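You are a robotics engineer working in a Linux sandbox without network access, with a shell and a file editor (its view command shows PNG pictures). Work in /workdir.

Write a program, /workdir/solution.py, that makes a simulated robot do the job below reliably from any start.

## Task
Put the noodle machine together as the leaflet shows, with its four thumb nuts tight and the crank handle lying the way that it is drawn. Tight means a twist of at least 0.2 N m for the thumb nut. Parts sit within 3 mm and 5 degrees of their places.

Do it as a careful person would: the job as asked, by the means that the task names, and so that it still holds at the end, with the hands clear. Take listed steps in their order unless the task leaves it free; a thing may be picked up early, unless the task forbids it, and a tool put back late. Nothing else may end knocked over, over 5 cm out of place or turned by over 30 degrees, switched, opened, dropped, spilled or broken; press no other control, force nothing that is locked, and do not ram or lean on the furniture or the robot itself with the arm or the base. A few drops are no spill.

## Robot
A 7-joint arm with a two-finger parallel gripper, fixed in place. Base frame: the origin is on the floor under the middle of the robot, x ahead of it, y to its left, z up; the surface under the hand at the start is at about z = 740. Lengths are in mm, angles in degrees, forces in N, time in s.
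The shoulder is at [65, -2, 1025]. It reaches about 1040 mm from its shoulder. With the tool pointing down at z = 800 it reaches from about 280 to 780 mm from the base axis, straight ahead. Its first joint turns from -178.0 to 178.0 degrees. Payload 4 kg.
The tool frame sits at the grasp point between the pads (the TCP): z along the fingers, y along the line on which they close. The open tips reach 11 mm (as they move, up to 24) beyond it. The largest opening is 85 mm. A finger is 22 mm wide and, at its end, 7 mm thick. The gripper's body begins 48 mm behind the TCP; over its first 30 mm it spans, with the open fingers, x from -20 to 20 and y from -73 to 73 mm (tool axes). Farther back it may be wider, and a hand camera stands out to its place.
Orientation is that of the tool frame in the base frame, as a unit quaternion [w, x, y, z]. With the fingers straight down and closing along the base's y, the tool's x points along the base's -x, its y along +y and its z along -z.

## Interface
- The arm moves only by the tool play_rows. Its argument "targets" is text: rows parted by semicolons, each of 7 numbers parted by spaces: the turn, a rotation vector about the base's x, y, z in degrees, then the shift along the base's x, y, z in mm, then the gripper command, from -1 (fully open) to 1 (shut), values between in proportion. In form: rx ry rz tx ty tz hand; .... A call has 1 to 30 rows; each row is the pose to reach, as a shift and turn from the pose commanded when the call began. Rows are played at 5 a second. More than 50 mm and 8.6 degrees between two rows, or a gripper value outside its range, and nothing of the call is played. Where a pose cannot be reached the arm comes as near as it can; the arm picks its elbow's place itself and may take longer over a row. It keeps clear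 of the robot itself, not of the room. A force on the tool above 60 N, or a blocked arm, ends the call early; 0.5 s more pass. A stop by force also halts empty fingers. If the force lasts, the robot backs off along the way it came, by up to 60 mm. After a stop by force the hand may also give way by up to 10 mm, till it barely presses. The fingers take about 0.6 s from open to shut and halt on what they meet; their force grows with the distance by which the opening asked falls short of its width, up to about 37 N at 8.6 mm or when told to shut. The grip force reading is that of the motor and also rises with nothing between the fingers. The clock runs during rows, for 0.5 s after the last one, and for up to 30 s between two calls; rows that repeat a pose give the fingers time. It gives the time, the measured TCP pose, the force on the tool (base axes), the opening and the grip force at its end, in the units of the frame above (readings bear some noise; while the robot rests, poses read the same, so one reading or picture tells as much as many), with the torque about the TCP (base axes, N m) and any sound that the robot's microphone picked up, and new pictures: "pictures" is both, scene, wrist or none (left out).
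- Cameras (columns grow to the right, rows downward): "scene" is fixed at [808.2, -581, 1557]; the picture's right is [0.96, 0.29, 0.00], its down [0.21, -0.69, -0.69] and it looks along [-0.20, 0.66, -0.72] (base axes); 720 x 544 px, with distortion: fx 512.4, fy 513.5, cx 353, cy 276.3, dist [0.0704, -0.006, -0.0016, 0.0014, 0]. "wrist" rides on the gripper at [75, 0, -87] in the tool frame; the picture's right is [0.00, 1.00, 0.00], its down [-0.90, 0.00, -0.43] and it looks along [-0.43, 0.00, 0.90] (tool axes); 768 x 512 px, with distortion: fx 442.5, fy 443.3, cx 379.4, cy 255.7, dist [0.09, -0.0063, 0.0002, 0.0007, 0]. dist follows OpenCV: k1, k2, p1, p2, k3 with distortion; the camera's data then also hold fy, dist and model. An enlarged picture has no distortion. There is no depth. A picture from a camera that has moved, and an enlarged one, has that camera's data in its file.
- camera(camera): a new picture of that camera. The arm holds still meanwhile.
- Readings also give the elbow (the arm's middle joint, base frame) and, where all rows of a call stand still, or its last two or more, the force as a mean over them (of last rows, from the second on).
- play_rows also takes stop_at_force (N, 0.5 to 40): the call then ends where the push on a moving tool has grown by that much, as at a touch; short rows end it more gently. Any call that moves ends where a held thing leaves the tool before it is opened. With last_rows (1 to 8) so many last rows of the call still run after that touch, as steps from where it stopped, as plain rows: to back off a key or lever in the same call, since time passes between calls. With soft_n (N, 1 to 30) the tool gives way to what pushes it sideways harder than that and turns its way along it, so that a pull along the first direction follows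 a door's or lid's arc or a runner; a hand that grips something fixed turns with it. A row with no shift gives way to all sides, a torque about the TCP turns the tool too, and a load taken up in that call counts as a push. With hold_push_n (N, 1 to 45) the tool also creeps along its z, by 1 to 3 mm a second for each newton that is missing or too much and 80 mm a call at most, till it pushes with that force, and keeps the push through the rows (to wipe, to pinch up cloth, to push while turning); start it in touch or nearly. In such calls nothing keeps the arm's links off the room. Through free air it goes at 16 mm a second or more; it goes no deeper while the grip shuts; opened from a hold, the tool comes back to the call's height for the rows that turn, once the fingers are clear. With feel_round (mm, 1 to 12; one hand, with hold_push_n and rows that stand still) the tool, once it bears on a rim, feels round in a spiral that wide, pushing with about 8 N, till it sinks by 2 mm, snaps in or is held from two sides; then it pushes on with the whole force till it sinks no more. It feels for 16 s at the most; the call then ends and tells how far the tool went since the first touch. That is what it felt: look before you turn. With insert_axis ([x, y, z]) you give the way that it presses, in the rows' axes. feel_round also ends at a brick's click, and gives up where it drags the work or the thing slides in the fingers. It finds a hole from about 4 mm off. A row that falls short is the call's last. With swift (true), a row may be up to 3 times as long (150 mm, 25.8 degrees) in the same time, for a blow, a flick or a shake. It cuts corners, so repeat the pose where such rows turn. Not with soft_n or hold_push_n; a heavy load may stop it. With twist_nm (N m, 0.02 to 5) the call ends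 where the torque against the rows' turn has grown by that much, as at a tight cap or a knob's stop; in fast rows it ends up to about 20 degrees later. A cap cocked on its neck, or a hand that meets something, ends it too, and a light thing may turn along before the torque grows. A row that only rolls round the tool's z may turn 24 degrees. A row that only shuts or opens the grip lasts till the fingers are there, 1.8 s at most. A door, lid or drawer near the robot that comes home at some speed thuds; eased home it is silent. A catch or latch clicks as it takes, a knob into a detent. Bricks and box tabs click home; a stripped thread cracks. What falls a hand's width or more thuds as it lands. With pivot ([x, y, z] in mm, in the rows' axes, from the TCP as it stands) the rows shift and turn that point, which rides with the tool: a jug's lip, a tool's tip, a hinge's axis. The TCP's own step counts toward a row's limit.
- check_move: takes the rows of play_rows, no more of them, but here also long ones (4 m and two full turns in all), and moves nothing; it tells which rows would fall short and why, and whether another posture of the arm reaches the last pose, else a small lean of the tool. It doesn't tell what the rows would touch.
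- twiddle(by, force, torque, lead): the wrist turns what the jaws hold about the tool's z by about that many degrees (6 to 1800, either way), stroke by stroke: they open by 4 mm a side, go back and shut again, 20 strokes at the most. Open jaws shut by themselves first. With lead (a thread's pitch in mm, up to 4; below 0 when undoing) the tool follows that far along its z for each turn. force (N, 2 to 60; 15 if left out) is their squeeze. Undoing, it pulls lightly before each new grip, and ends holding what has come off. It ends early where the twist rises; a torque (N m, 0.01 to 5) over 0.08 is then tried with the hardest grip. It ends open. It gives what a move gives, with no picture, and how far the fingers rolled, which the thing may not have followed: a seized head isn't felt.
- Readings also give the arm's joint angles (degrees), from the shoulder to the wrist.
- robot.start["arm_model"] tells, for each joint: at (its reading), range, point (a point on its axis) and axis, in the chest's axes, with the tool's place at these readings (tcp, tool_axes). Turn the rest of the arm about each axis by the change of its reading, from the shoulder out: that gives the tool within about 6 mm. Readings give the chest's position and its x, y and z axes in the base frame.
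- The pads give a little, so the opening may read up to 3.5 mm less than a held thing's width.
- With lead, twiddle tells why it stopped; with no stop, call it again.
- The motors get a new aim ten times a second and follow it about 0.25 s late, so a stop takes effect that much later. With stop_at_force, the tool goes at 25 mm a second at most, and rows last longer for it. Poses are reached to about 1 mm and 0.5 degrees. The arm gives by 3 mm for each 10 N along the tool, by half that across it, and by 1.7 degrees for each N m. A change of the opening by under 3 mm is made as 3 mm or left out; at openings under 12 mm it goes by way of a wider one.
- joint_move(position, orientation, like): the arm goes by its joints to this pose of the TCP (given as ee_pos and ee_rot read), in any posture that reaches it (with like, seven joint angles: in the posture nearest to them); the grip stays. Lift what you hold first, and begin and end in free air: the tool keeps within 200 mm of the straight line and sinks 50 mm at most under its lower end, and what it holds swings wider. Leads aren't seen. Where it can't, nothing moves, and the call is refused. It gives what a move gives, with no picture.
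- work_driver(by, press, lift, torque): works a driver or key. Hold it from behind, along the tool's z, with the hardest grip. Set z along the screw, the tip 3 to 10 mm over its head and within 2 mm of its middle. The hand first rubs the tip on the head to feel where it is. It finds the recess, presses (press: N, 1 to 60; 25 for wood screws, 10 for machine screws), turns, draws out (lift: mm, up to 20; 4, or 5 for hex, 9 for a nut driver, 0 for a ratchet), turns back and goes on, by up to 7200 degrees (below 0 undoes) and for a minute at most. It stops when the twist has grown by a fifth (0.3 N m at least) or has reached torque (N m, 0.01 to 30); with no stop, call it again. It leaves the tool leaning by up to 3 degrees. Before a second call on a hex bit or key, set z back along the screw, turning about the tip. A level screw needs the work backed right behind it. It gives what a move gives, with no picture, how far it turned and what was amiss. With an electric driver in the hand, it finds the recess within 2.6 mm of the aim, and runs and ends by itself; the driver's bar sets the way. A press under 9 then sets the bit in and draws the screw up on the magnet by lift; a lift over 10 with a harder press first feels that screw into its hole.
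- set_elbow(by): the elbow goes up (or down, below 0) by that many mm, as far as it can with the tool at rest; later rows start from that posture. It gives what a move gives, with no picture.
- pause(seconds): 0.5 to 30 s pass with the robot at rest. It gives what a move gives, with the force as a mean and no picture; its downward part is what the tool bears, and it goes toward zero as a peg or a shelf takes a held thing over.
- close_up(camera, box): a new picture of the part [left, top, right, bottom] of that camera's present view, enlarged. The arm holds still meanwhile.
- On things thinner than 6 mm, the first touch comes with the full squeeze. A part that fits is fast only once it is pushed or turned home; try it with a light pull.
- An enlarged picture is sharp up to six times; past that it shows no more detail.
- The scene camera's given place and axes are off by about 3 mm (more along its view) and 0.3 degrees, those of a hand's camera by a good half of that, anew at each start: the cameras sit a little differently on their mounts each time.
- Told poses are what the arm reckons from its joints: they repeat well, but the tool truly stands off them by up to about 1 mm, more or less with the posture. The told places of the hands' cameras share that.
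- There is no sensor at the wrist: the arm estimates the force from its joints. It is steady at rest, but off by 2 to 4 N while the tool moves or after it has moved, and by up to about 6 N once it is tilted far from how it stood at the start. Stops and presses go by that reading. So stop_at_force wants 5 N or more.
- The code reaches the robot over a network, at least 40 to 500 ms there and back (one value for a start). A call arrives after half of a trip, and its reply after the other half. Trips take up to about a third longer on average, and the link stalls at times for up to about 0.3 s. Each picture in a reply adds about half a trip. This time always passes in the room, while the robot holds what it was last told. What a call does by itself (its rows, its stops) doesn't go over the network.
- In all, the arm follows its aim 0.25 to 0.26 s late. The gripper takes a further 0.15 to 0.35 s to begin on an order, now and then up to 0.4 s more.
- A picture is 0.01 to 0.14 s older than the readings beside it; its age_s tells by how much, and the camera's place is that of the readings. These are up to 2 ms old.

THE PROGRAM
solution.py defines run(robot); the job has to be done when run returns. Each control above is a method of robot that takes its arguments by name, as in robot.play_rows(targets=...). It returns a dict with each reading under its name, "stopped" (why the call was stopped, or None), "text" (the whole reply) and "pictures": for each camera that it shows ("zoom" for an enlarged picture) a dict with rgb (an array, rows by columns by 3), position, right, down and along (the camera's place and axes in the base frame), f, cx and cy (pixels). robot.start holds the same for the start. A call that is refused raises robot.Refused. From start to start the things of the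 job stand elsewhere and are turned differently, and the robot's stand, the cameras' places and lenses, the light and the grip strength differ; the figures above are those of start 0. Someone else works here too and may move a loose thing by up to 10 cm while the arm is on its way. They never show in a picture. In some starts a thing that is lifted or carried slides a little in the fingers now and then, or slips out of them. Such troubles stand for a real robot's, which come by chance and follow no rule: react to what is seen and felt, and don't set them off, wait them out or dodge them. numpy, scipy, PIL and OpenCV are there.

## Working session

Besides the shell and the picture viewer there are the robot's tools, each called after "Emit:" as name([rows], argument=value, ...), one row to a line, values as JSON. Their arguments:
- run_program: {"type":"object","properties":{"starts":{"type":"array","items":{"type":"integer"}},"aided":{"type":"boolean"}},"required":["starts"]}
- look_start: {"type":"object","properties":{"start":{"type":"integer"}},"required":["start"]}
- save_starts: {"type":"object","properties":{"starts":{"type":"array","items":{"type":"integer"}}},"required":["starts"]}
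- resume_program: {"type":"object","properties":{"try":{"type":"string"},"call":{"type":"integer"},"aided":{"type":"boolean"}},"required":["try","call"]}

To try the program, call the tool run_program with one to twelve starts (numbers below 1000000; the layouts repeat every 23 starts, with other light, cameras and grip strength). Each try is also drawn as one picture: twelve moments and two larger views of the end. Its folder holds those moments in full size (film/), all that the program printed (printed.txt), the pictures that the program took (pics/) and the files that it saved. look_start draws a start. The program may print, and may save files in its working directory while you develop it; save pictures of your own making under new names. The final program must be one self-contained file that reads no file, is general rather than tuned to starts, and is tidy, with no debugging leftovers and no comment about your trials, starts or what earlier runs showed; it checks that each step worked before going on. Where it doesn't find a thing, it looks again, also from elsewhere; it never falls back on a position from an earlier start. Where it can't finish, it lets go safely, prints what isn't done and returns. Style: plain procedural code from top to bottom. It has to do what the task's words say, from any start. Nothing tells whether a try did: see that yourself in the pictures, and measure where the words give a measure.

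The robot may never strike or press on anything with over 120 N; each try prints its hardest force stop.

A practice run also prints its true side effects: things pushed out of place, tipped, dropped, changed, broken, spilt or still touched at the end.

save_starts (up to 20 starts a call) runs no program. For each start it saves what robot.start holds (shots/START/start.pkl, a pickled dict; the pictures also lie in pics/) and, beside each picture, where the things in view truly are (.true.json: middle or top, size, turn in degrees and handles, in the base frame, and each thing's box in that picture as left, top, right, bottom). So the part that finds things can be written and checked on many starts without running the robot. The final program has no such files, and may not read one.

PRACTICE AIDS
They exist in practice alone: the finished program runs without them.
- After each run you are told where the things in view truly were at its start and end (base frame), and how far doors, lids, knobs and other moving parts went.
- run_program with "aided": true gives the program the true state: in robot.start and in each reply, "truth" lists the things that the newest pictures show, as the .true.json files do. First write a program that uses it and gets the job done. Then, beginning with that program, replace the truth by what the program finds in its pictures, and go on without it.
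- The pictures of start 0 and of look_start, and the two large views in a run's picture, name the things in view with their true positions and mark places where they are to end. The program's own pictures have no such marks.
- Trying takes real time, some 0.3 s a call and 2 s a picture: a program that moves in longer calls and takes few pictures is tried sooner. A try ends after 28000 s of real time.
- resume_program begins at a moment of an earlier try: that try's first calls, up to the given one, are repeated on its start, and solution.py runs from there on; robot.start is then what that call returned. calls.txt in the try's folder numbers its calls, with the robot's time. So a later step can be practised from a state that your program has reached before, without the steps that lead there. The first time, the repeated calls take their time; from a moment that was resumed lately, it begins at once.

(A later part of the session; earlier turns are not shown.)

View /tmp/o.png

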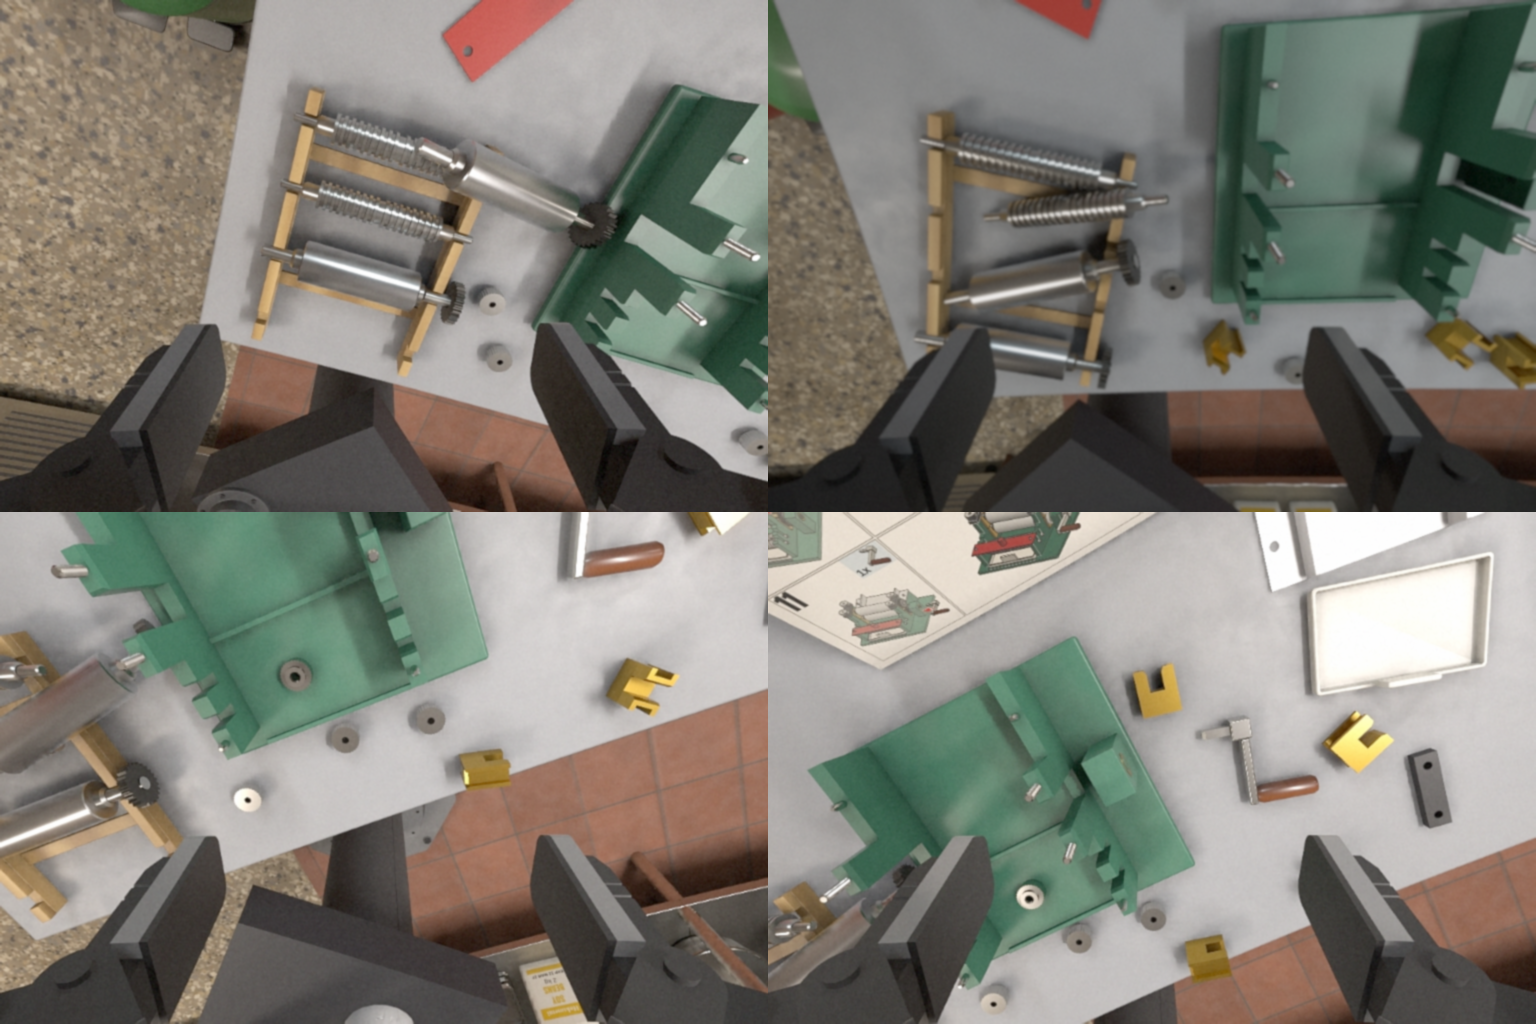

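```bash
cd /workdir && ls && wc -l src/*.py dev/*.py
```

```text
dev
pics
runs
shots
solution.py
src
start0
   214 src/a_geometry.py
   120 src/b_parts.py
   166 src/c_vision.py
   152 src/c_wsearch.py
   153 src/d_arm.py
   229 src/e_plan.py
   243 src/f_survey.py
   235 src/g_handle.py
    41 src/h_job.py
    20 src/z_dev.py
    62 dev/bundle.py
    41 dev/env.py
    26 dev/fit_frame.py
    56 dev/fit_parts.py
    11 dev/held.py
    34 dev/kin.py
    40 dev/lib0.py
   113 dev/mock.py
    10 dev/mont.py
    31 dev/t6.py
    20 dev/t7.py
    30 dev/t_heap.py
    35 dev/tools.py
     8 dev/top.py
    48 dev/x_drops.py
  2138 total
```

```bash
cd /workdir && cat src/a_geometry.py src/b_parts.py
```

```text
import itertools

import cv2
import numpy as np
from scipy import fft
from scipy.optimize import least_squares
from scipy.spatial import ConvexHull
from scipy.spatial.transform import Rotation

# ---------------------------------------------------------------- poses and solids


def turn(vector):
    """Rotation matrix of a rotation vector in degrees."""
    return cv2.Rodrigues(np.radians(np.asarray(vector, float)))[0]


def turn_of(matrix):
    return Rotation.from_matrix(matrix[:3, :3]).as_rotvec(degrees=True)


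def pose(x=0.0, y=0.0, z=0.0, yaw=0.0, pitch=0.0, roll=0.0):
    T = np.eye(4)
    T[:3, :3] = turn([0, 0, yaw]) @ turn([0, pitch, 0]) @ turn([roll, 0, 0])
    T[:3, 3] = x, y, z
    return T


def inverse(T):
    return np.linalg.inv(T)


def apply(T, points):
    return np.asarray(points, float) @ T[:3, :3].T + T[:3, 3]


def shifted(T, vector):
    out = T.copy()
    out[:3, 3] += vector
    return out


def nudge(step):
    """Pose of a small step: three shifts and a rotation vector."""
    T = np.eye(4)
    T[:3, :3] = turn(step[3:])
    T[:3, 3] = step[:3]
    return T


def step_of(T):
    return np.r_[T[:3, 3], turn_of(T)]


def heading(T, axis=0):
    return np.degrees(np.arctan2(T[1, axis], T[0, axis]))


def wrap(angle, period=360.0):
    return (angle + period / 2) % period - period / 2


def box(x0, x1, y0, y1, z0, z1):
    return np.array(list(itertools.product((x0, x1), (y0, y1), (z0, z1))), float)


def slab(x0, x1, outline):
    """A convex (y, z) outline drawn out along x."""
    return np.array([(x, y, z) for x in (x0, x1) for y, z in outline], float)


def lathe(profile, x=0.0, y=0.0, sides=32):
    """A convex (radius, z) profile turned about an upright axis."""
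    angles = np.arange(sides) * 2 * np.pi / sides
    grow = 1 / np.cos(np.pi / sides) ** 0.75
    return np.array([(x + grow * r * np.cos(a), y + grow * r * np.sin(a), z) for r, z in profile for a in angles])


def along_x(points, y=0.0, z=0.0):
    return points[:, [2, 0, 1]] + [0, y, z]


def mirrored(solids, axis):
    flip = np.ones(3)
    flip[axis] = -1
    return solids + [s * flip for s in solids]


def depth_in(shape, points):
    """How far each point lies inside the shape; below zero it is outside."""
    height = points @ shape['planes'][:, :3].T + shape['planes'][:, 3]
    return -np.maximum.reduceat(height, shape['first'], axis=1).min(axis=1)


def hull_shape(solids):
    planes = []
    for solid in solids:
        equations = ConvexHull(solid).equations
        planes.append(equations[np.unique(equations.round(3) + 0.0, axis=0, return_index=True)[1]])
    corners = np.vstack(solids)
    middle = (corners.min(0) + corners.max(0)) / 2
    return {'solids': solids, 'planes': np.vstack(planes), 'first': np.cumsum([0] + [len(p) for p in planes[:-1]]),
            'low': corners.min(0), 'high': corners.max(0), 'middle': middle,
            'radius': np.linalg.norm(corners - middle, axis=1).max()}


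def make_shape(solids, marks=(), spacing=2.0):
    """A union of convex solids, with points along its edges and along the closed lines marked on it."""
    shape = hull_shape(solids)
    lines, offset = [], 0
    for solid in solids:
        hull = ConvexHull(solid)
        for i, (corners, others) in enumerate(zip(hull.simplices, hull.neighbors)):
            for k, j in enumerate(others):
                n1, n2 = hull.equations[i, :3], hull.equations[j, :3]
                if j > i and n1 @ n2 < 0.9999:
                    lines.append((*(np.delete(corners, k) + offset), n1, n2, 0 if n1 @ n2 > 0.96 else 1))
        offset += len(solid)
    for mark in marks:
        lines += [(offset + k, offset + (k + 1) % len(mark), np.zeros(3), np.zeros(3), 2) for k in range(len(mark))]
        offset += len(mark)
    corners = np.vstack(list(solids) + list(marks))
    rows = []
    for a, b, n1, n2, kind in lines:
        length = np.linalg.norm(corners[b] - corners[a])
        count = max(1, int(round(length / spacing)))
        rows += [(a, b, (k + 0.5) / count, *n1, *n2, kind, length / count) for k in range(count)]
    rows = np.array(rows)
    a, b = corners[rows[:, 0].astype(int)], corners[rows[:, 1].astype(int)]
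    points = a + rows[:, 2:3] * (b - a)
    tangent = (b - a) / np.linalg.norm(b - a, axis=1)[:, None]
    side = np.cross(tangent, rows[:, 3:6])
    buried = sum(depth_in(shape, points + 0.2 * (np.cos(t) * rows[:, 3:6] + np.sin(t) * side)) > 0
                 for t in np.radians(np.arange(5, 360, 10)))
    kind = rows[:, 9]
    keep = (kind == 2) | (kind == 0) & (buried <= 18) | (kind == 1) & (abs(buried - 18) > 0) & (buried < 34)
    shape.update(points=points[keep], tangent=tangent[keep], n1=rows[keep, 3:6], n2=rows[keep, 6:9],
                 sharp=kind[keep] > 0, length=rows[keep, 10], source=rows[keep, :3])
    return shape


def blocked(shape, T, points, eye):
    """Which points the shape, standing at T, hides from the eye."""
    back = inverse(T)
    points, eye = apply(back, points), apply(back, eye)
    rays = eye - points
    reach = np.linalg.norm(rays, axis=1)
    rays /= reach[:, None]
    near = np.linalg.norm(np.cross(shape['middle'] - points, rays), axis=1) < shape['radius']
    out = np.zeros(len(points), bool)
    if near.any():
        planes = shape['planes'].astype(np.float32)
        height = points[near].astype(np.float32) @ planes[:, :3].T + planes[:, 3] + 0.08
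        slope = rays[near].astype(np.float32) @ planes[:, :3].T
        slope[slope == 0] = 1e-9
        cross = -height / slope
        enter = np.maximum.reduceat(np.where(slope < 0, cross, 0), shape['first'], axis=1)
        leave = np.minimum.reduceat(np.where(slope > 0, cross, np.inf), shape['first'], axis=1)
        out[near] = ((leave > np.maximum(enter, 0) + 0.05) & (enter < reach[near, None])).any(axis=1)
    return out


def skin(solid, spacing):
    """Points spread over the surface of a convex solid."""
    points = []
    for a, b, c in solid[ConvexHull(solid).simplices]:
        count = int(max(np.linalg.norm(b - a), np.linalg.norm(c - a), np.linalg.norm(c - b)) / spacing) + 1
        u, v = np.mgrid[:count + 1, :count + 1].reshape(2, -1, 1) / count
        points.append((a + u * (b - a) + v * (c - a))[(u + v)[:, 0] < 1.0001])
    points = np.vstack([solid] + points)
    return np.vstack([solid, points[np.unique(np.floor(points / spacing), axis=0, return_index=True)[1]]])


def skin_of(shape):
    if 'skin' not in shape:
        shape['skin'] = np.vstack([skin(solid, 5) for solid in shape['solids']])
    return shape['skin']


def clearance(points, things, enough=25.0):
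    """The least distance from the points to the things, up to enough."""
    least = enough
    for shape, T in things:
        local = apply(inverse(T), points)
        local = local[((local > shape['low'] - least) & (local < shape['high'] + least)).all(1)]
        if len(local):
            least = min(least, -depth_in(shape, local).max())
    return least


def relief(things, grid, floor):
    """How high the things stand over each (x, y) of a grid."""
    heights = np.full(grid.shape[:2], floor, np.float32)
    for shape, T in things:
        corners = apply(T, np.vstack(shape['solids']))[:, :2]
        near = ((grid >= corners.min(0)) & (grid <= corners.max(0))).all(-1)
        planes = shape['planes'] @ inverse(T)
        slope = np.where(abs(planes[:, 2]) < 1e-9, 1e-9, planes[:, 2])
        cross = -(grid[near] @ planes[:, :2].T + planes[:, 3]) / slope
        top = np.minimum.reduceat(np.where(slope > 0, cross, np.inf), shape['first'], axis=1)
        bottom = np.maximum.reduceat(np.where(slope < 0, cross, -np.inf), shape['first'], axis=1)
        heights[near] = np.maximum(heights[near], np.where(top > bottom, top, floor).max(1, initial=floor))
    return heights


def resting_height(heights, points, cell, margin, stride):
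    """At what height the points, lowered as one, meet the relief; for every stride-th cell but those of the margin."""
    order = np.argsort(points[:, 2])
    cells, first = np.unique(np.rint(points[order, :2] / cell).astype(int), axis=0, return_index=True)
    rows, columns = heights.shape
    out = np.full(heights[margin:-margin:stride, margin:-margin:stride].shape, -np.inf, np.float32)
    for (x, y), z in zip(cells, points[order[first], 2]):
        np.maximum(out, heights[margin + y:rows - margin + y:stride, margin + x:columns - margin + x:stride] - z, out=out)
    return out


# ---------------------------------------------------------------- the parts, each standing on z = 0

TABLE = 740.0
STUDS = [(x, y) for x in (-75, 75) for y in (-24.5, 24.5)]
SOCKET = (128, 0, 58)
CRADLE_NOTCHES = [('smooth roller', -92.9, 23.8), ('smooth roller', -22.9, 23.8),
                  ('ribbed roller', 40.9, 21.8), ('ribbed roller', 96.9, 21.8)]


def ring(radius, x, y, z):
    return lathe([(radius, z)], x, y, 20)


def frame_shape():
    """The origin lies under the smooth rollers, x runs along them to the gearbox, y to the chute."""
    wall = [box(69, 81, -112, 105, 14, 32), box(69, 81, -112, -12.5, 32, 44), box(69, 81, 12.5, 105, 32, 70),
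            slab(69, 81, [(-112, 44), (-87.4, 44), (-87.4, 70), (-89.1, 74), (-112, 74)]),
            slab(69, 81, [(-78.6, 44), (-61.4, 44), (-61.4, 70), (-63.1, 74), (-76.9, 74), (-78.6, 70)]),
            slab(69, 81, [(-52.6, 44), (-12.5, 44), (-12.5, 74), (-50.9, 74), (-52.6, 70)]),
            box(69, 81, -36, -12.5, 74, 107), box(69, 81, 12.5, 36, 70, 107)]
    wall += mirrored([np.vstack([box(69, 81, 12.5, 36, 107, 107), box(70.7, 79.3, 14.2, 36, 111, 111)])[::2],
                      lathe([(3, 111), (3, 131), (2, 133)], 75, 24.5, 24)], 1)
    wall += [lathe([(3, z), (3, z + 8), (1.3, z + 12)], 75, y, 24) for y, z in ((-100, 74), (72, 70))]
    rest = [box(-99.5, 134.5, -129.3, 107.3, 0, 13.5), box(101.3, 128, -19.8, 19.8, 13.5, 75.8),
            box(-69, 69, -127.7, -123.9, 13.5, 19), box(-69, 69, -35.1, -31.3, 13.5, 19)]
    marks = [along_x(ring(r, 0, 0, SOCKET[0] + 0.2), 0, SOCKET[2]) for r in (6.5, 10.5)]
    return make_shape(mirrored(wall, 0) + rest, marks, 3.0)


def block_shape():
    horn = slab(-10.8, 10.8, [(6.4, 20), (12, 20), (12, 39), (8.4, 39), (6.4, 35)])
    flange = np.array([(x, y, z) for y in (12, 17) for x, z in ((10.8, 0), (10.8, 39), (6.8, 39), (6.8, 3), (8.3, 0))])
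    return make_shape(mirrored([horn] + mirrored([flange], 0), 1) + [box(-10.8, 10.8, -12, 12, 0, 20)], (), 1.2)


def catcher_shape():
    rims = mirrored([box(64.4, 66.9, -42.9, 42.9, 2.5, 14)], 0) + mirrored([box(-64.4, 64.4, 40.4, 42.9, 2.5, 14)], 1)
    return make_shape([box(-66.9, 66.9, -42.9, 42.9, 0, 2.5), box(-19.7, 19.7, -43, -38.3, 14, 35.6)] + rims)


def crank_shape():
    """The origin lies where the square shaft leaves the hub."""
    shaft = np.vstack([box(-23, 0.2, -3.9, 3.9, 5.1, 12.9), box(-25.5, -25.5, -2.5, 2.5, 6.5, 11.5)[:4]])
    handle = along_x(lathe([(7, 15), (9, 19), (9, 66), (7, 70)]), -65, 9)
    return make_shape([shaft, box(0.2, 16.8, -8.75, 8.75, 0.6, 17.4), box(8.15, 14.85, -72.5, -8.75, 2.6, 15.4), handle], (), 1.5)


def roller_shape(*profiles):
    """The origin lies on the axis, midway between the bearings."""
    return make_shape([along_x(lathe(profile, sides=24)) for profile in profiles])


def cradle_shape():
    posts = [(-118.6, -99.5), (-86.3, -29.5), (-16.3, 36.3), (45.5, 92.4), (101.6, 118.6)]
    rail = [box(70, 79.8, -118.6, 118.6, 0, 18)] + [box(70, 79.8, a, b, 18, 26.3) for a, b in posts]
    return make_shape(mirrored(rail, 0) + [box(-70, 70, y - 6.3, y + 6.3, 0, 3.7) for y in (-58, 69)], (), 3.0)


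def leaflet_shape():
    """The origin lies in the middle of the board's foot; the board leans back along y."""
    lean = pose(roll=60)
    panels = [(-201.5 + 80.7 * k, -122 + 80.7 * k, 8 + 88 * row, 94.5 + 88 * row) for k in range(5) for row in (1, 2)]
    panels += [(-201.5, -122, 8, 94.5), (-121, 39.5, 8, 94.5), (40.5, 201, 8, 94.5)]
    marks = [apply(lean, [(a, c, 0.2), (b, c, 0.2), (b, d, 0.2), (a, d, 0.2)]) for a, b, c, d in panels]
    return make_shape([slab(-210, 210, [(0, 0), (148.5, 257.2), (150, 256), (3, 0)])], marks, 10.0)


SHAPES = {
    'leaflet': leaflet_shape(),
    'frame': frame_shape(),
    'cradle': cradle_shape(),
    'catcher': catcher_shape(),
    'ribbed roller': roller_shape([(4, -85.5), (4, 85.5)], [(5, -67.8), (7, -66.2), (7, 66.2), (5, 67.8)], [(10, -53), (10, 53)],
                                  *[[(12, side * x), (12, side * (x + 3))] for side in (-1, 1) for x in range(3, 54, 6)]),
    'smooth roller': roller_shape([(5.9, -89.5), (5.9, 98.1)], [(6, -63.4), (9.4, -60.6), (9.4, 60.6), (6, 63.4)],
                                  [(18.85, -53.4), (18.85, 53.4)], [(20, 88), (20, 95.6)]),
    'bearing block': block_shape(),
    'clamp bar': make_shape([box(-9.9, 9.9, -35.9, 35.9, 0, 9.9)], [ring(3.75, 0, y, z) for y in (-24.5, 24.5) for z in (0, 9.9)], 1.2),
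    'thumb nut': make_shape([lathe([(12.55, 3.8), (12.55, 14.9)]), lathe([(8, 0), (8, 3.8)])], [ring(3.0, 0, 0, 14.9), ring(4.2, 0, 0, 0)], 1.2),
    'finger guard': make_shape([box(-83.9, 83.9, -20.9, 20.9, 0, 3.1), lathe([(7.5, 3.1), (7.5, 18)]),
                                lathe([(7.5, 18), (8.8, 19.5), (8.8, 21), (7, 23.8)])], [ring(3.7, x, 0, 3.1) for x in (-75, 75)]),
    'feed chute': make_shape([box(-84, 84, -32, 32, 0, 3)] + mirrored([box(54, 57, -32, 32, 3, 24)], 0),
                             [ring(3.7, x, 0, 3) for x in (-75, 75)]),
    'crank handle': crank_shape(),
}

TOPPLED = {'thumb nut': [pose(pitch=90), pose(pitch=180)], 'clamp bar': [pose(pitch=90)],
           'bearing block': [pose(pitch=90), pose(roll=90), pose(pitch=180)]}
RESTS = {name: [shifted(R, [0, 0, -apply(R, np.vstack(shape['solids']))[:, 2].min()]) for R in [pose()] + TOPPLED.get(name, [])]
         for name, shape in SHAPES.items()}


# ---------------------------------------------------------------- the hand, in the tool frame

WRIST_CAMERA = pose(75, 0, -87) @ pose(pitch=-25.43) @ pose(yaw=90)
HANDS = {}


def tip_length(width):
    """How far the finger tips reach beyond the grasp point at this opening."""
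    return 11 + 0.96 * (np.sqrt(57.15 ** 2 - (width / 2 - 4.9) ** 2) - 43.04)


def hand_shape(width):
    width = int(round(np.clip(width, 0, 85)))
    if width not in HANDS:
        y, z = width / 2, tip_length(width)
        fingers = mirrored([box(-11, 11, y, y + 7, z - 37.5, z), box(-9, 9, y + 7, y + 13.5, z - 40, z - 4),
                            slab(-14, 14, [(y + 1, z - 38), (y + 14, z - 36), (y + 32, z - 43), (y + 34, z - 52), (y + 1, z - 52)]),
                            slab(-20, 20, [(y, z - 43), (y + 13, z - 40), (20, -90), (7, -82)]),
                            slab(-12, 12, [(y + 20, z - 48), (y + 33, z - 48), (68, -60 - 0.45 * width), (30, -95)])], 1)
        body = [box(-20, 20, -20, 20, -80, -50), lathe([(30, -68), (38, -85), (38, -180)], sides=12),
                apply(WRIST_CAMERA, box(-14, 14, -14, 14, -30, -2)), box(30, 79, -46, 46, -175, -120),
                box(-57, -33, -18, 18, -122, -84), lathe([(46, -180), (46, -350)], sides=12)]
        HANDS[width] = hull_shape(fingers)
        HANDS[width]['skin'] = np.vstack([skin(s, 3.5) for s in fingers + body[:1]] + [skin(s, 7) for s in body[1:5]]
                                         + [skin(body[5], 18)])
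    return HANDS[width]
```

```bash
cd /workdir && cat src/c_vision.py src/c_wsearch.py
```

```text
# ---------------------------------------------------------------- fitting shapes to pictures


def make_view(picture):
    """A picture with its camera's pose, its lens and its colour gradients."""
    T = np.eye(4)
    T[:3, :3] = Rotation.from_matrix(np.column_stack([picture[k] for k in ('right', 'down', 'along')])).as_matrix()
    T[:3, 3] = picture['position']
    smooth = cv2.GaussianBlur(picture['rgb'].astype(np.float32), (0, 0), 0.8)
    toned = 16 * np.sqrt(smooth + 12)
    gx = cv2.Sobel(toned, cv2.CV_32F, 1, 0, scale=0.125)
    gy = cv2.Sobel(toned, cv2.CV_32F, 0, 1, scale=0.125)
    tensor = np.dstack([(gx * gx).mean(2), (gx * gy).mean(2), (gy * gy).mean(2)])
    grain = float(np.sqrt(np.percentile(tensor[..., 0] + tensor[..., 2], 30)))
    return {'told': T, 'T': T, 'rgb': smooth, 'tensor': tensor, 'grain': max(grain, 0.25), 'hand': [],
            'lens': (picture['f'], picture.get('fy', picture['f']), picture['cx'], picture['cy']),
            'dist': np.array(picture.get('dist', np.zeros(5)), float)}


def project(view, points):
    local = (points - view['T'][:3, 3]) @ view['T'][:3, :3]
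    depth = np.maximum(local[..., 2], 1.0)
    x, y = np.clip(local[..., 0] / depth, -1.5, 1.5), np.clip(local[..., 1] / depth, -1.5, 1.5)
    k, (fx, fy, cx, cy) = view['dist'], view['lens']
    r2 = x * x + y * y
    gain = 1 + k[0] * r2 + k[1] * r2 * r2
    return np.stack([cx + fx * (x * gain + 2 * k[2] * x * y + k[3] * (r2 + 2 * x * x)),
                     cy + fy * (y * gain + k[2] * (r2 + 2 * y * y) + 2 * k[3] * x * y)], -1)


def on_plane(view, pixels, z):
    fx, fy, cx, cy = view['lens']
    lens = np.array([[fx, 0, cx], [0, fy, cy], [0, 0, 1]])
    flat = cv2.undistortPoints(np.asarray(pixels, float).reshape(-1, 1, 2), lens, view['dist'])[:, 0]
    rays = np.c_[flat, np.ones(len(flat))] @ view['T'][:3, :3].T
    return view['T'][:3, 3] + rays * ((z - view['T'][2, 3]) / np.minimum(rays[:, 2], -1e-3))[:, None]


def in_picture(view, pixels, margin=4):
    rows, columns = view['rgb'].shape[:2]
    return ((pixels > margin) & (pixels < [columns - 1 - margin, rows - 1 - margin])).all(-1)


def read(image, pixels, how=cv2.INTER_LINEAR):
    pixels = pixels.astype(np.float32)
    return cv2.remap(image, pixels[..., 0], pixels[..., 1], how, borderMode=cv2.BORDER_REPLICATE)


def visible_edges(shape, T, view, others=()):
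    """Indices of the shape's edge points that the view shows."""
    eye = view['T'][:3, 3]
    sight = apply(inverse(T), eye) - shape['points']
    outline = (shape['n1'] * sight).sum(1) * (shape['n2'] * sight).sum(1) < 0
    across = np.linalg.norm(np.cross(shape['tangent'], sight), axis=1) > 0.25 * np.linalg.norm(sight, axis=1)
    points = apply(T, shape['points'])
    index = np.flatnonzero((shape['sharp'] | outline) & across & in_picture(view, project(view, points)))
    for blocker, place in [(shape, T), *view['hand'], *others]:
        index = index[~blocked(blocker, place, points[index], eye)]
    return index


def edge_profiles(shape, T, view, index, span):
    """Edge strength across each projected edge point, in steps of half a pixel."""
    points = apply(T, shape['points'][index])
    pixels = project(view, points)
    run = project(view, points + 0.1 * shape['tangent'][index] @ T[:3, :3].T) - pixels
    scale = np.linalg.norm(run, axis=1)
    run /= scale[:, None]
    normal = run[:, ::-1] * [1, -1]
    offsets = np.arange(-2 * span, 2 * span + 1) / 2
    line = pixels[:, None] + offsets[:, None] * normal[:, None]
    tensor = sum(read(view['tensor'], line + k * run[:, None], cv2.INTER_CUBIC) for k in (-1, 0, 1)) / 3
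    nx, ny = normal[:, :1], normal[:, 1:]
    over = tensor[..., 0] * nx * nx + 2 * tensor[..., 1] * nx * ny + tensor[..., 2] * ny * ny
    lengthwise = tensor[..., 0] + tensor[..., 2] - over
    strength = np.sqrt(np.maximum(over, 0))
    pure = np.maximum(strength - 1.5 * np.sqrt(np.maximum(lengthwise, 0)) - view['grain'], 0)
    before, here, after = strength[:, :-2], strength[:, 1:-1], strength[:, 2:]
    peak = (here > before) & (here >= after) & in_picture(view, line[:, 1:-1], 2)
    where = offsets[1:-1] + 0.25 * (before - after) / np.minimum(before + after - 2 * here, -1e-6) * peak
    worth = peak * pure[:, 1:-1] / (pure[:, 1:-1] + 1.0 + 2 * view['grain'])
    weight = np.minimum(1.0, 10 * scale * shape['length'][index] / 4)
    return {'points': points, 'pixels': pixels, 'normal': normal, 'where': where, 'worth': worth, 'weight': weight,
            'slack': np.clip(view['lens'][0] / np.linalg.norm(points - view['T'][:3, 3], axis=1) / 2.2, 1, 2)}


def nearest_edges(profile, width):
    """The best edge near each point: its offset in pixels and how much it counts."""
    merit = profile['worth'] * np.exp(-0.5 * (profile['where'] / (width * profile['slack'][:, None])) ** 2)
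    best = merit.argmax(1)[:, None]
    return np.take_along_axis(profile['where'], best, 1)[:, 0], np.take_along_axis(merit, best, 1)[:, 0]


def sensitivity(view, profile, pivot):
    """Pixels across each edge for each mm and degree that the shape moves in the pivot's axes."""
    local = apply(inverse(pivot), profile['points'])
    moved = [project(view, apply(pivot @ nudge(0.02 * step), local)) for step in np.eye(6)]
    return np.column_stack([((m - profile['pixels']) * profile['normal']).sum(1) / 0.02 for m in moved])


def coarse_step(shape, T, views, indices, pivot, reach):
    """The step within the given reach (mm and degrees in the pivot's axes) that lays most edges on edges."""
    free = np.flatnonzero(reach)
    slopes = [sensitivity(v, edge_profiles(shape, T, v, i, 2), pivot)[:, free] for v, i in zip(views, indices)]
    typical = np.percentile(abs(np.vstack(slopes)), 80, axis=0) * reach[free]
    pitch = max(1.2, (np.prod(2 * typical + 1) / 6000) ** (1 / len(free)))
    axes = [np.linspace(-r, r, 2 * int(np.ceil(t / pitch)) + 1) for r, t in zip(reach[free], typical)]
    grid = np.stack(np.meshgrid(*axes), -1).reshape(-1, len(free)).astype(np.float32)
    score = np.zeros(len(grid))
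    for view, index, slope in zip(views, indices, slopes):
        pick = np.linspace(0, len(index) - 1, min(len(index), 500)).astype(int)
        span = int(min(90, (abs(slope) @ reach[free]).max())) + 3
        profile = edge_profiles(shape, T, view, index[pick], span)
        near = profile['worth'].astype(np.float32)
        for k in range(1, int(3 * pitch) + 1):
            fade = profile['worth'] * np.exp(-0.5 * (k / (1.5 * pitch)) ** 2)
            near[:, k:] = np.maximum(near[:, k:], fade[:, :-k])
            near[:, :-k] = np.maximum(near[:, :-k], fade[:, k:])
        near = (near - 0.5 * near.mean(1, keepdims=True)) * profile['weight'][:, None]
        column = np.clip(np.rint(2 * grid @ slope[pick].T.astype(np.float32)).astype(int) + 2 * span - 1, 0, 4 * span - 2)
        score += near[np.arange(len(pick)), column].sum(1)
    step = np.zeros(6)
    step[free] = grid[np.argmax(score * (1 - 0.03 * ((grid / reach[free]) ** 2).sum(1)))]
    return step


def refine(shape, local, views, pivot, step, spread, others):
    """Draw the shape's edges onto the nearest edges in the views, ever more narrowly."""
    stiffness = np.diag(1 / np.square(spread, dtype=float))
    for stage, width in enumerate((2.5, 1.8, 1.3, 1.0, 0.8, 0.8)):
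        now = pivot @ nudge(step)
        if stage in (0, 2):
            indices = [visible_edges(shape, now @ local, view, others) for view in views]
        matrix, vector, found, total = stiffness.copy(), -stiffness @ step, 0.0, 5.0
        for view, index in zip(views, indices):
            if len(index) > 5:
                profile = edge_profiles(shape, now @ local, view, index, int(4.5 * width) + 1)
                offset, merit = nearest_edges(profile, width)
                slope = sensitivity(view, profile, now)
                weight = merit * profile['weight'] / profile['slack'] ** 2
                matrix += slope.T @ (slope * weight[:, None])
                vector += slope.T @ (offset * weight)
                found += merit @ profile['weight']
                total += profile['weight'].sum()
        step = step + np.linalg.solve(matrix, vector)
    return pivot @ nudge(step) @ local, found / total


def fit(shape, T, views, spread, reach=None, pivot=None, others=()):
    """Fit the shape's pose to the views. Returns it with the share of its edges that lie on edges.

    spread says how far each of the six motions may go, and reach how far to search, both in the pivot's axes.
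    """
    pivot = T if pivot is None else pivot
    seen = [(view, visible_edges(shape, T, view, others)) for view in views]
    views, indices = [v for v, i in seen if len(i) > 5], [i for v, i in seen if len(i) > 5]
    best = refine(shape, inverse(pivot) @ T, views, pivot, np.zeros(6), spread, others)
    if views and reach is not None:
        step = coarse_step(shape, T, views, indices, pivot, np.array(reach, float))
        if abs(step - step_of(inverse(pivot) @ best[0] @ inverse(T) @ pivot)).max() > 0.6:
            other = refine(shape, inverse(pivot) @ T, views, pivot, step, spread, others)
            if other[1] > 1.05 * best[1]:
                return other
    return best


# ---------------------------------------------------------------- searching the table

CELL = 2.0
ON_TABLE = [5, 5, 0.1, 0.02, 0.02, 5]
YAW_PERIOD = {'thumb nut': 1, 'bearing block': 180, 'clamp bar': 180, 'finger guard': 180, 'feed chute': 180,
              'ribbed roller': 180}


def edge_directions(view):
    if 'directions' not in view:
        strength = np.sqrt(view['tensor'][..., 0] + view['tensor'][..., 2]) + 1e-6
        worth = np.maximum(strength - view['grain'], 0)
        worth /= worth + 1.0 + 2 * view['grain']
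        view['directions'] = view['tensor'] * (worth / strength ** 2)[..., None]
    return view['directions']


def edge_map(views, grid, z, blockers):
    """The views' edges laid on a level plane, each as a complex number: its strength at twice its direction."""
    total, count = np.zeros(grid.shape[:2], np.complex64), np.zeros(grid.shape[:2], np.float32)
    coarse = np.dstack([grid[2::5, 2::5], np.full(grid[2::5, 2::5].shape[:2], z)])
    for view in views:
        pixels = project(view, coarse).astype(np.float32)
        shown = in_picture(view, pixels)
        for shape, T in view['hand'] + blockers:
            shown[shown] = ~blocked(shape, T, coarse[shown], view['T'][:3, 3])
        if not shown.any():
            continue
        by_row, by_column = np.gradient(pixels, axis=(0, 1))
        scale = np.median(np.linalg.norm(by_column[shown], axis=1)) / 5
        pixels, a, b, shown = (cv2.resize(m.astype(np.float32), grid.shape[1::-1]) for m in (pixels, by_column, by_row, shown))
        xx, xy, yy = np.moveaxis(read(cv2.GaussianBlur(edge_directions(view), (0, 0), 0.5 * scale), pixels), 2, 0)
        aa, ab, bb = (xx * p[..., 0] * q[..., 0] + xy * (p[..., 0] * q[..., 1] + p[..., 1] * q[..., 0]) + yy * p[..., 1] * q[..., 1]
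                      for p, q in ((a, a), (a, b), (b, b)))
        weight = (shown > 0.9) * min(scale, 2.0)
        total += weight * (xx + yy) * (aa - bb + 2j * ab) / (aa + bb + 1e-9)
        count += weight
    return total / np.maximum(count + 0.5, 2)


def search_area(views, middle, reach, blockers=()):
    ticks = CELL * np.arange(-10 * np.ceil(reach / CELL / 10), 10 * np.ceil(reach / CELL / 10))
    return {'views': views, 'grid': np.dstack(np.meshgrid(middle[0] + ticks, middle[1] + ticks)), 'blockers': list(blockers), 'maps': {}}


def template(shape, rest):
    """The nearly level edges that show from above: their points, the ways they face, and their weights."""
    points, tangent = apply(rest, shape['points']), shape['tangent'] @ rest[:3, :3].T
    up1, up2 = shape['n1'] @ rest[2, :3], shape['n2'] @ rest[2, :3]
    shown = np.where(shape['sharp'], (np.maximum(up1, up2) > 0.5) | (abs(shape['n1']).sum(1) == 0), up1 * up2 <= 0)
    shown &= (abs(tangent[:, 2]) < 0.55) & ~blocked(shape, rest, points, np.array([0, 0, 5000.0]))
    weight, facing = shape['length'][shown], np.arctan2(tangent[shown, 0], -tangent[shown, 1])
    weight = weight / np.sqrt((np.cos(2 * (facing - facing[:, None])) > 0) @ weight)
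    return points[shown], facing, weight / weight.sum()


def yaws_of(name, rest, points, coarseness):
    period = YAW_PERIOD.get(name, 360) if abs(rest[2, 2]) > 0.999 else 360
    step = coarseness * np.clip(200 / np.hypot(*points[:, :2].T).max(), 2, 10)
    return np.linspace(0, period, int(period / step) or 1, endpoint=False)


def candidates(name, rest, search, count):
    """Likely poses of a part that rests on the table in the given way: the peaks of its edges' match."""
    points, facing, weight = template(SHAPES[name], rest)
    levels = TABLE + 4 * np.round(points[:, 2] / 4 - 0.01) + 0.5
    grid, maps, size = search['grid'], search['maps'], len(search['grid'])
    layers = [z for z in np.unique(levels) if weight[levels == z].sum() > 0.04]
    for z in layers:
        if z not in maps:
            maps[z] = fft.fft2(edge_map(search['views'], grid, z, search['blockers']))
    yaws = yaws_of(name, rest, points, 1.0)
    if name == 'leaflet':
        yaws = yaws[abs(wrap(yaws + 90 - np.degrees(np.arctan2(*grid[size // 2, size // 2, ::-1])))) < 65]
    best, best_yaw = np.full((size, size), -1.0), np.zeros((size, size))
    for yaw in yaws:
        cells = np.rint(points @ turn([0, 0, yaw])[:2].T / CELL).astype(int) % size
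        spectrum = 0
        for z in layers:
            kernel, on = np.zeros((size, size), np.complex64), levels == z
            np.add.at(kernel, (cells[on, 1], cells[on, 0]), weight[on] * np.exp(2j * (facing[on] + np.radians(yaw))))
            spectrum = spectrum + maps[z] * fft.fft2(kernel).conj()
        match = fft.ifft2(spectrum).real
        best_yaw[match > best] = yaw
        best = np.maximum(best, match)
    apart = 41 if name == 'leaflet' else 7
    rows, columns = np.nonzero(best == cv2.dilate(best, np.ones((apart, apart), np.uint8)))
    order = np.argsort(-best[rows, columns])[:count]
    return [pose(*grid[r, c], TABLE, best_yaw[r, c]) @ rest for r, c in zip(rows[order], columns[order])]


def unexplained(view, things):
    """The view without the edges that the known things account for."""
    mask = np.ones(view['rgb'].shape[:2], np.uint8)
    for shape, T in things:
        if shape['radius'] > 120:
            for pixel in project(view, apply(T, shape['points'][visible_edges(shape, T, view)])):
                cv2.circle(mask, (int(round(pixel[0])), int(round(pixel[1]))), 2, 0, -1)
        elif in_picture(view, project(view, apply(T, shape['middle'])), -150):
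            for solid in shape['solids']:
                cv2.fillConvexPoly(mask, cv2.convexHull(np.rint(project(view, apply(T, solid))).astype(np.int32)), 0)
    return dict(view, directions=edge_directions(view) * (0.25 + 0.75 * mask[..., None]).astype(np.float32))


def slants(name):
    """The ways in which a part may lie on or against other things."""
    out = []
    for rest in RESTS[name]:
        rest = shifted(rest, -apply(rest, SHAPES[name]['middle']))
        half = apply(rest, np.vstack(SHAPES[name]['solids'])).max(0)
        out += [pose(pitch=k * min(20, 600 / half[0])) @ rest for k in ((0, 1, -1, 2, -2, 3, -3) if half[0] > 80 else (0, 1, -1, 2, -2))]
        if 'roller' not in name:
            out += [pose(roll=k * min(20, 600 / half[1])) @ rest for k in (1, -1, 2, -2)]
    return out


def heap_candidates(name, views, things, middle, reach, count):
    """Likely poses of a part that has fallen among the things: each slant is lowered onto them everywhere and matched."""
    shape = SHAPES[name]
    margin = int(shape['radius'] / CELL) + 3
    grid = search_area(views, middle, reach + CELL * margin)['grid']
    heights = relief(things, grid, TABLE)
    views = [unexplained(view, things) for view in views]
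    levels = TABLE + 4 * np.arange(int((min(heights.max(), TABLE + 110) - TABLE + 50) / 4))
    volume = np.zeros((len(levels) + 1, 8) + heights.shape, np.float32)
    for layer, z in zip(volume, levels):
        edges = edge_map(views, grid, z, [])
        layer[:] = [cv2.GaussianBlur((edges * np.exp(-2j * np.pi * k / 8)).real, (0, 0), 0.7) for k in range(8)]
    places = np.arange(heights.size).reshape(heights.shape)[margin:-margin:2, margin:-margin:2].ravel()
    found = []
    for slant in slants(name):
        points, facing, weight = template(shape, slant)
        pick = np.searchsorted(np.cumsum(weight), (np.arange(90) + 0.5) / 90)
        belly = apply(slant, skin_of(shape))
        belly = belly[np.argsort(belly[:, 2])]
        belly = belly[np.unique(np.floor(belly[:, :2] / max(4, shape['radius'] / 12)), axis=0, return_index=True)[1]]
        for yaw in yaws_of(name, slant, points, 1.4):
            z = resting_height(heights, belly @ turn([0, 0, yaw]).T, CELL, margin, 2).ravel()
            cells = np.rint(points[pick] @ turn([0, 0, yaw])[:2].T / CELL).astype(int)
            way = np.rint((facing[pick] + np.radians(yaw)) * 8 / np.pi).astype(int) % 8
            layers = np.clip(np.rint((np.arange(300)[:, None] + points[pick, 2]) / 4).astype(int), 0, len(levels))
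            offsets = (8 * layers + way) * heights.size + cells[:, 1] * len(grid) + cells[:, 0]
            match = volume.ravel()[offsets[np.clip(z - TABLE, 0, 299).astype(int)] + places[:, None]].mean(1)
            best = np.argmax(match)
            found.append((match[best], pose(*grid.reshape(-1, 2)[places[best]], z[best], yaw) @ slant))
    chosen = []
    for _, T in sorted(found, key=lambda match: -match[0]):
        if len(chosen) < count and sum(np.linalg.norm(apply(T, shape['middle']) - apply(U, shape['middle'])) < 15 for U in chosen) < 4:
            chosen.append(T)
    return chosen
```

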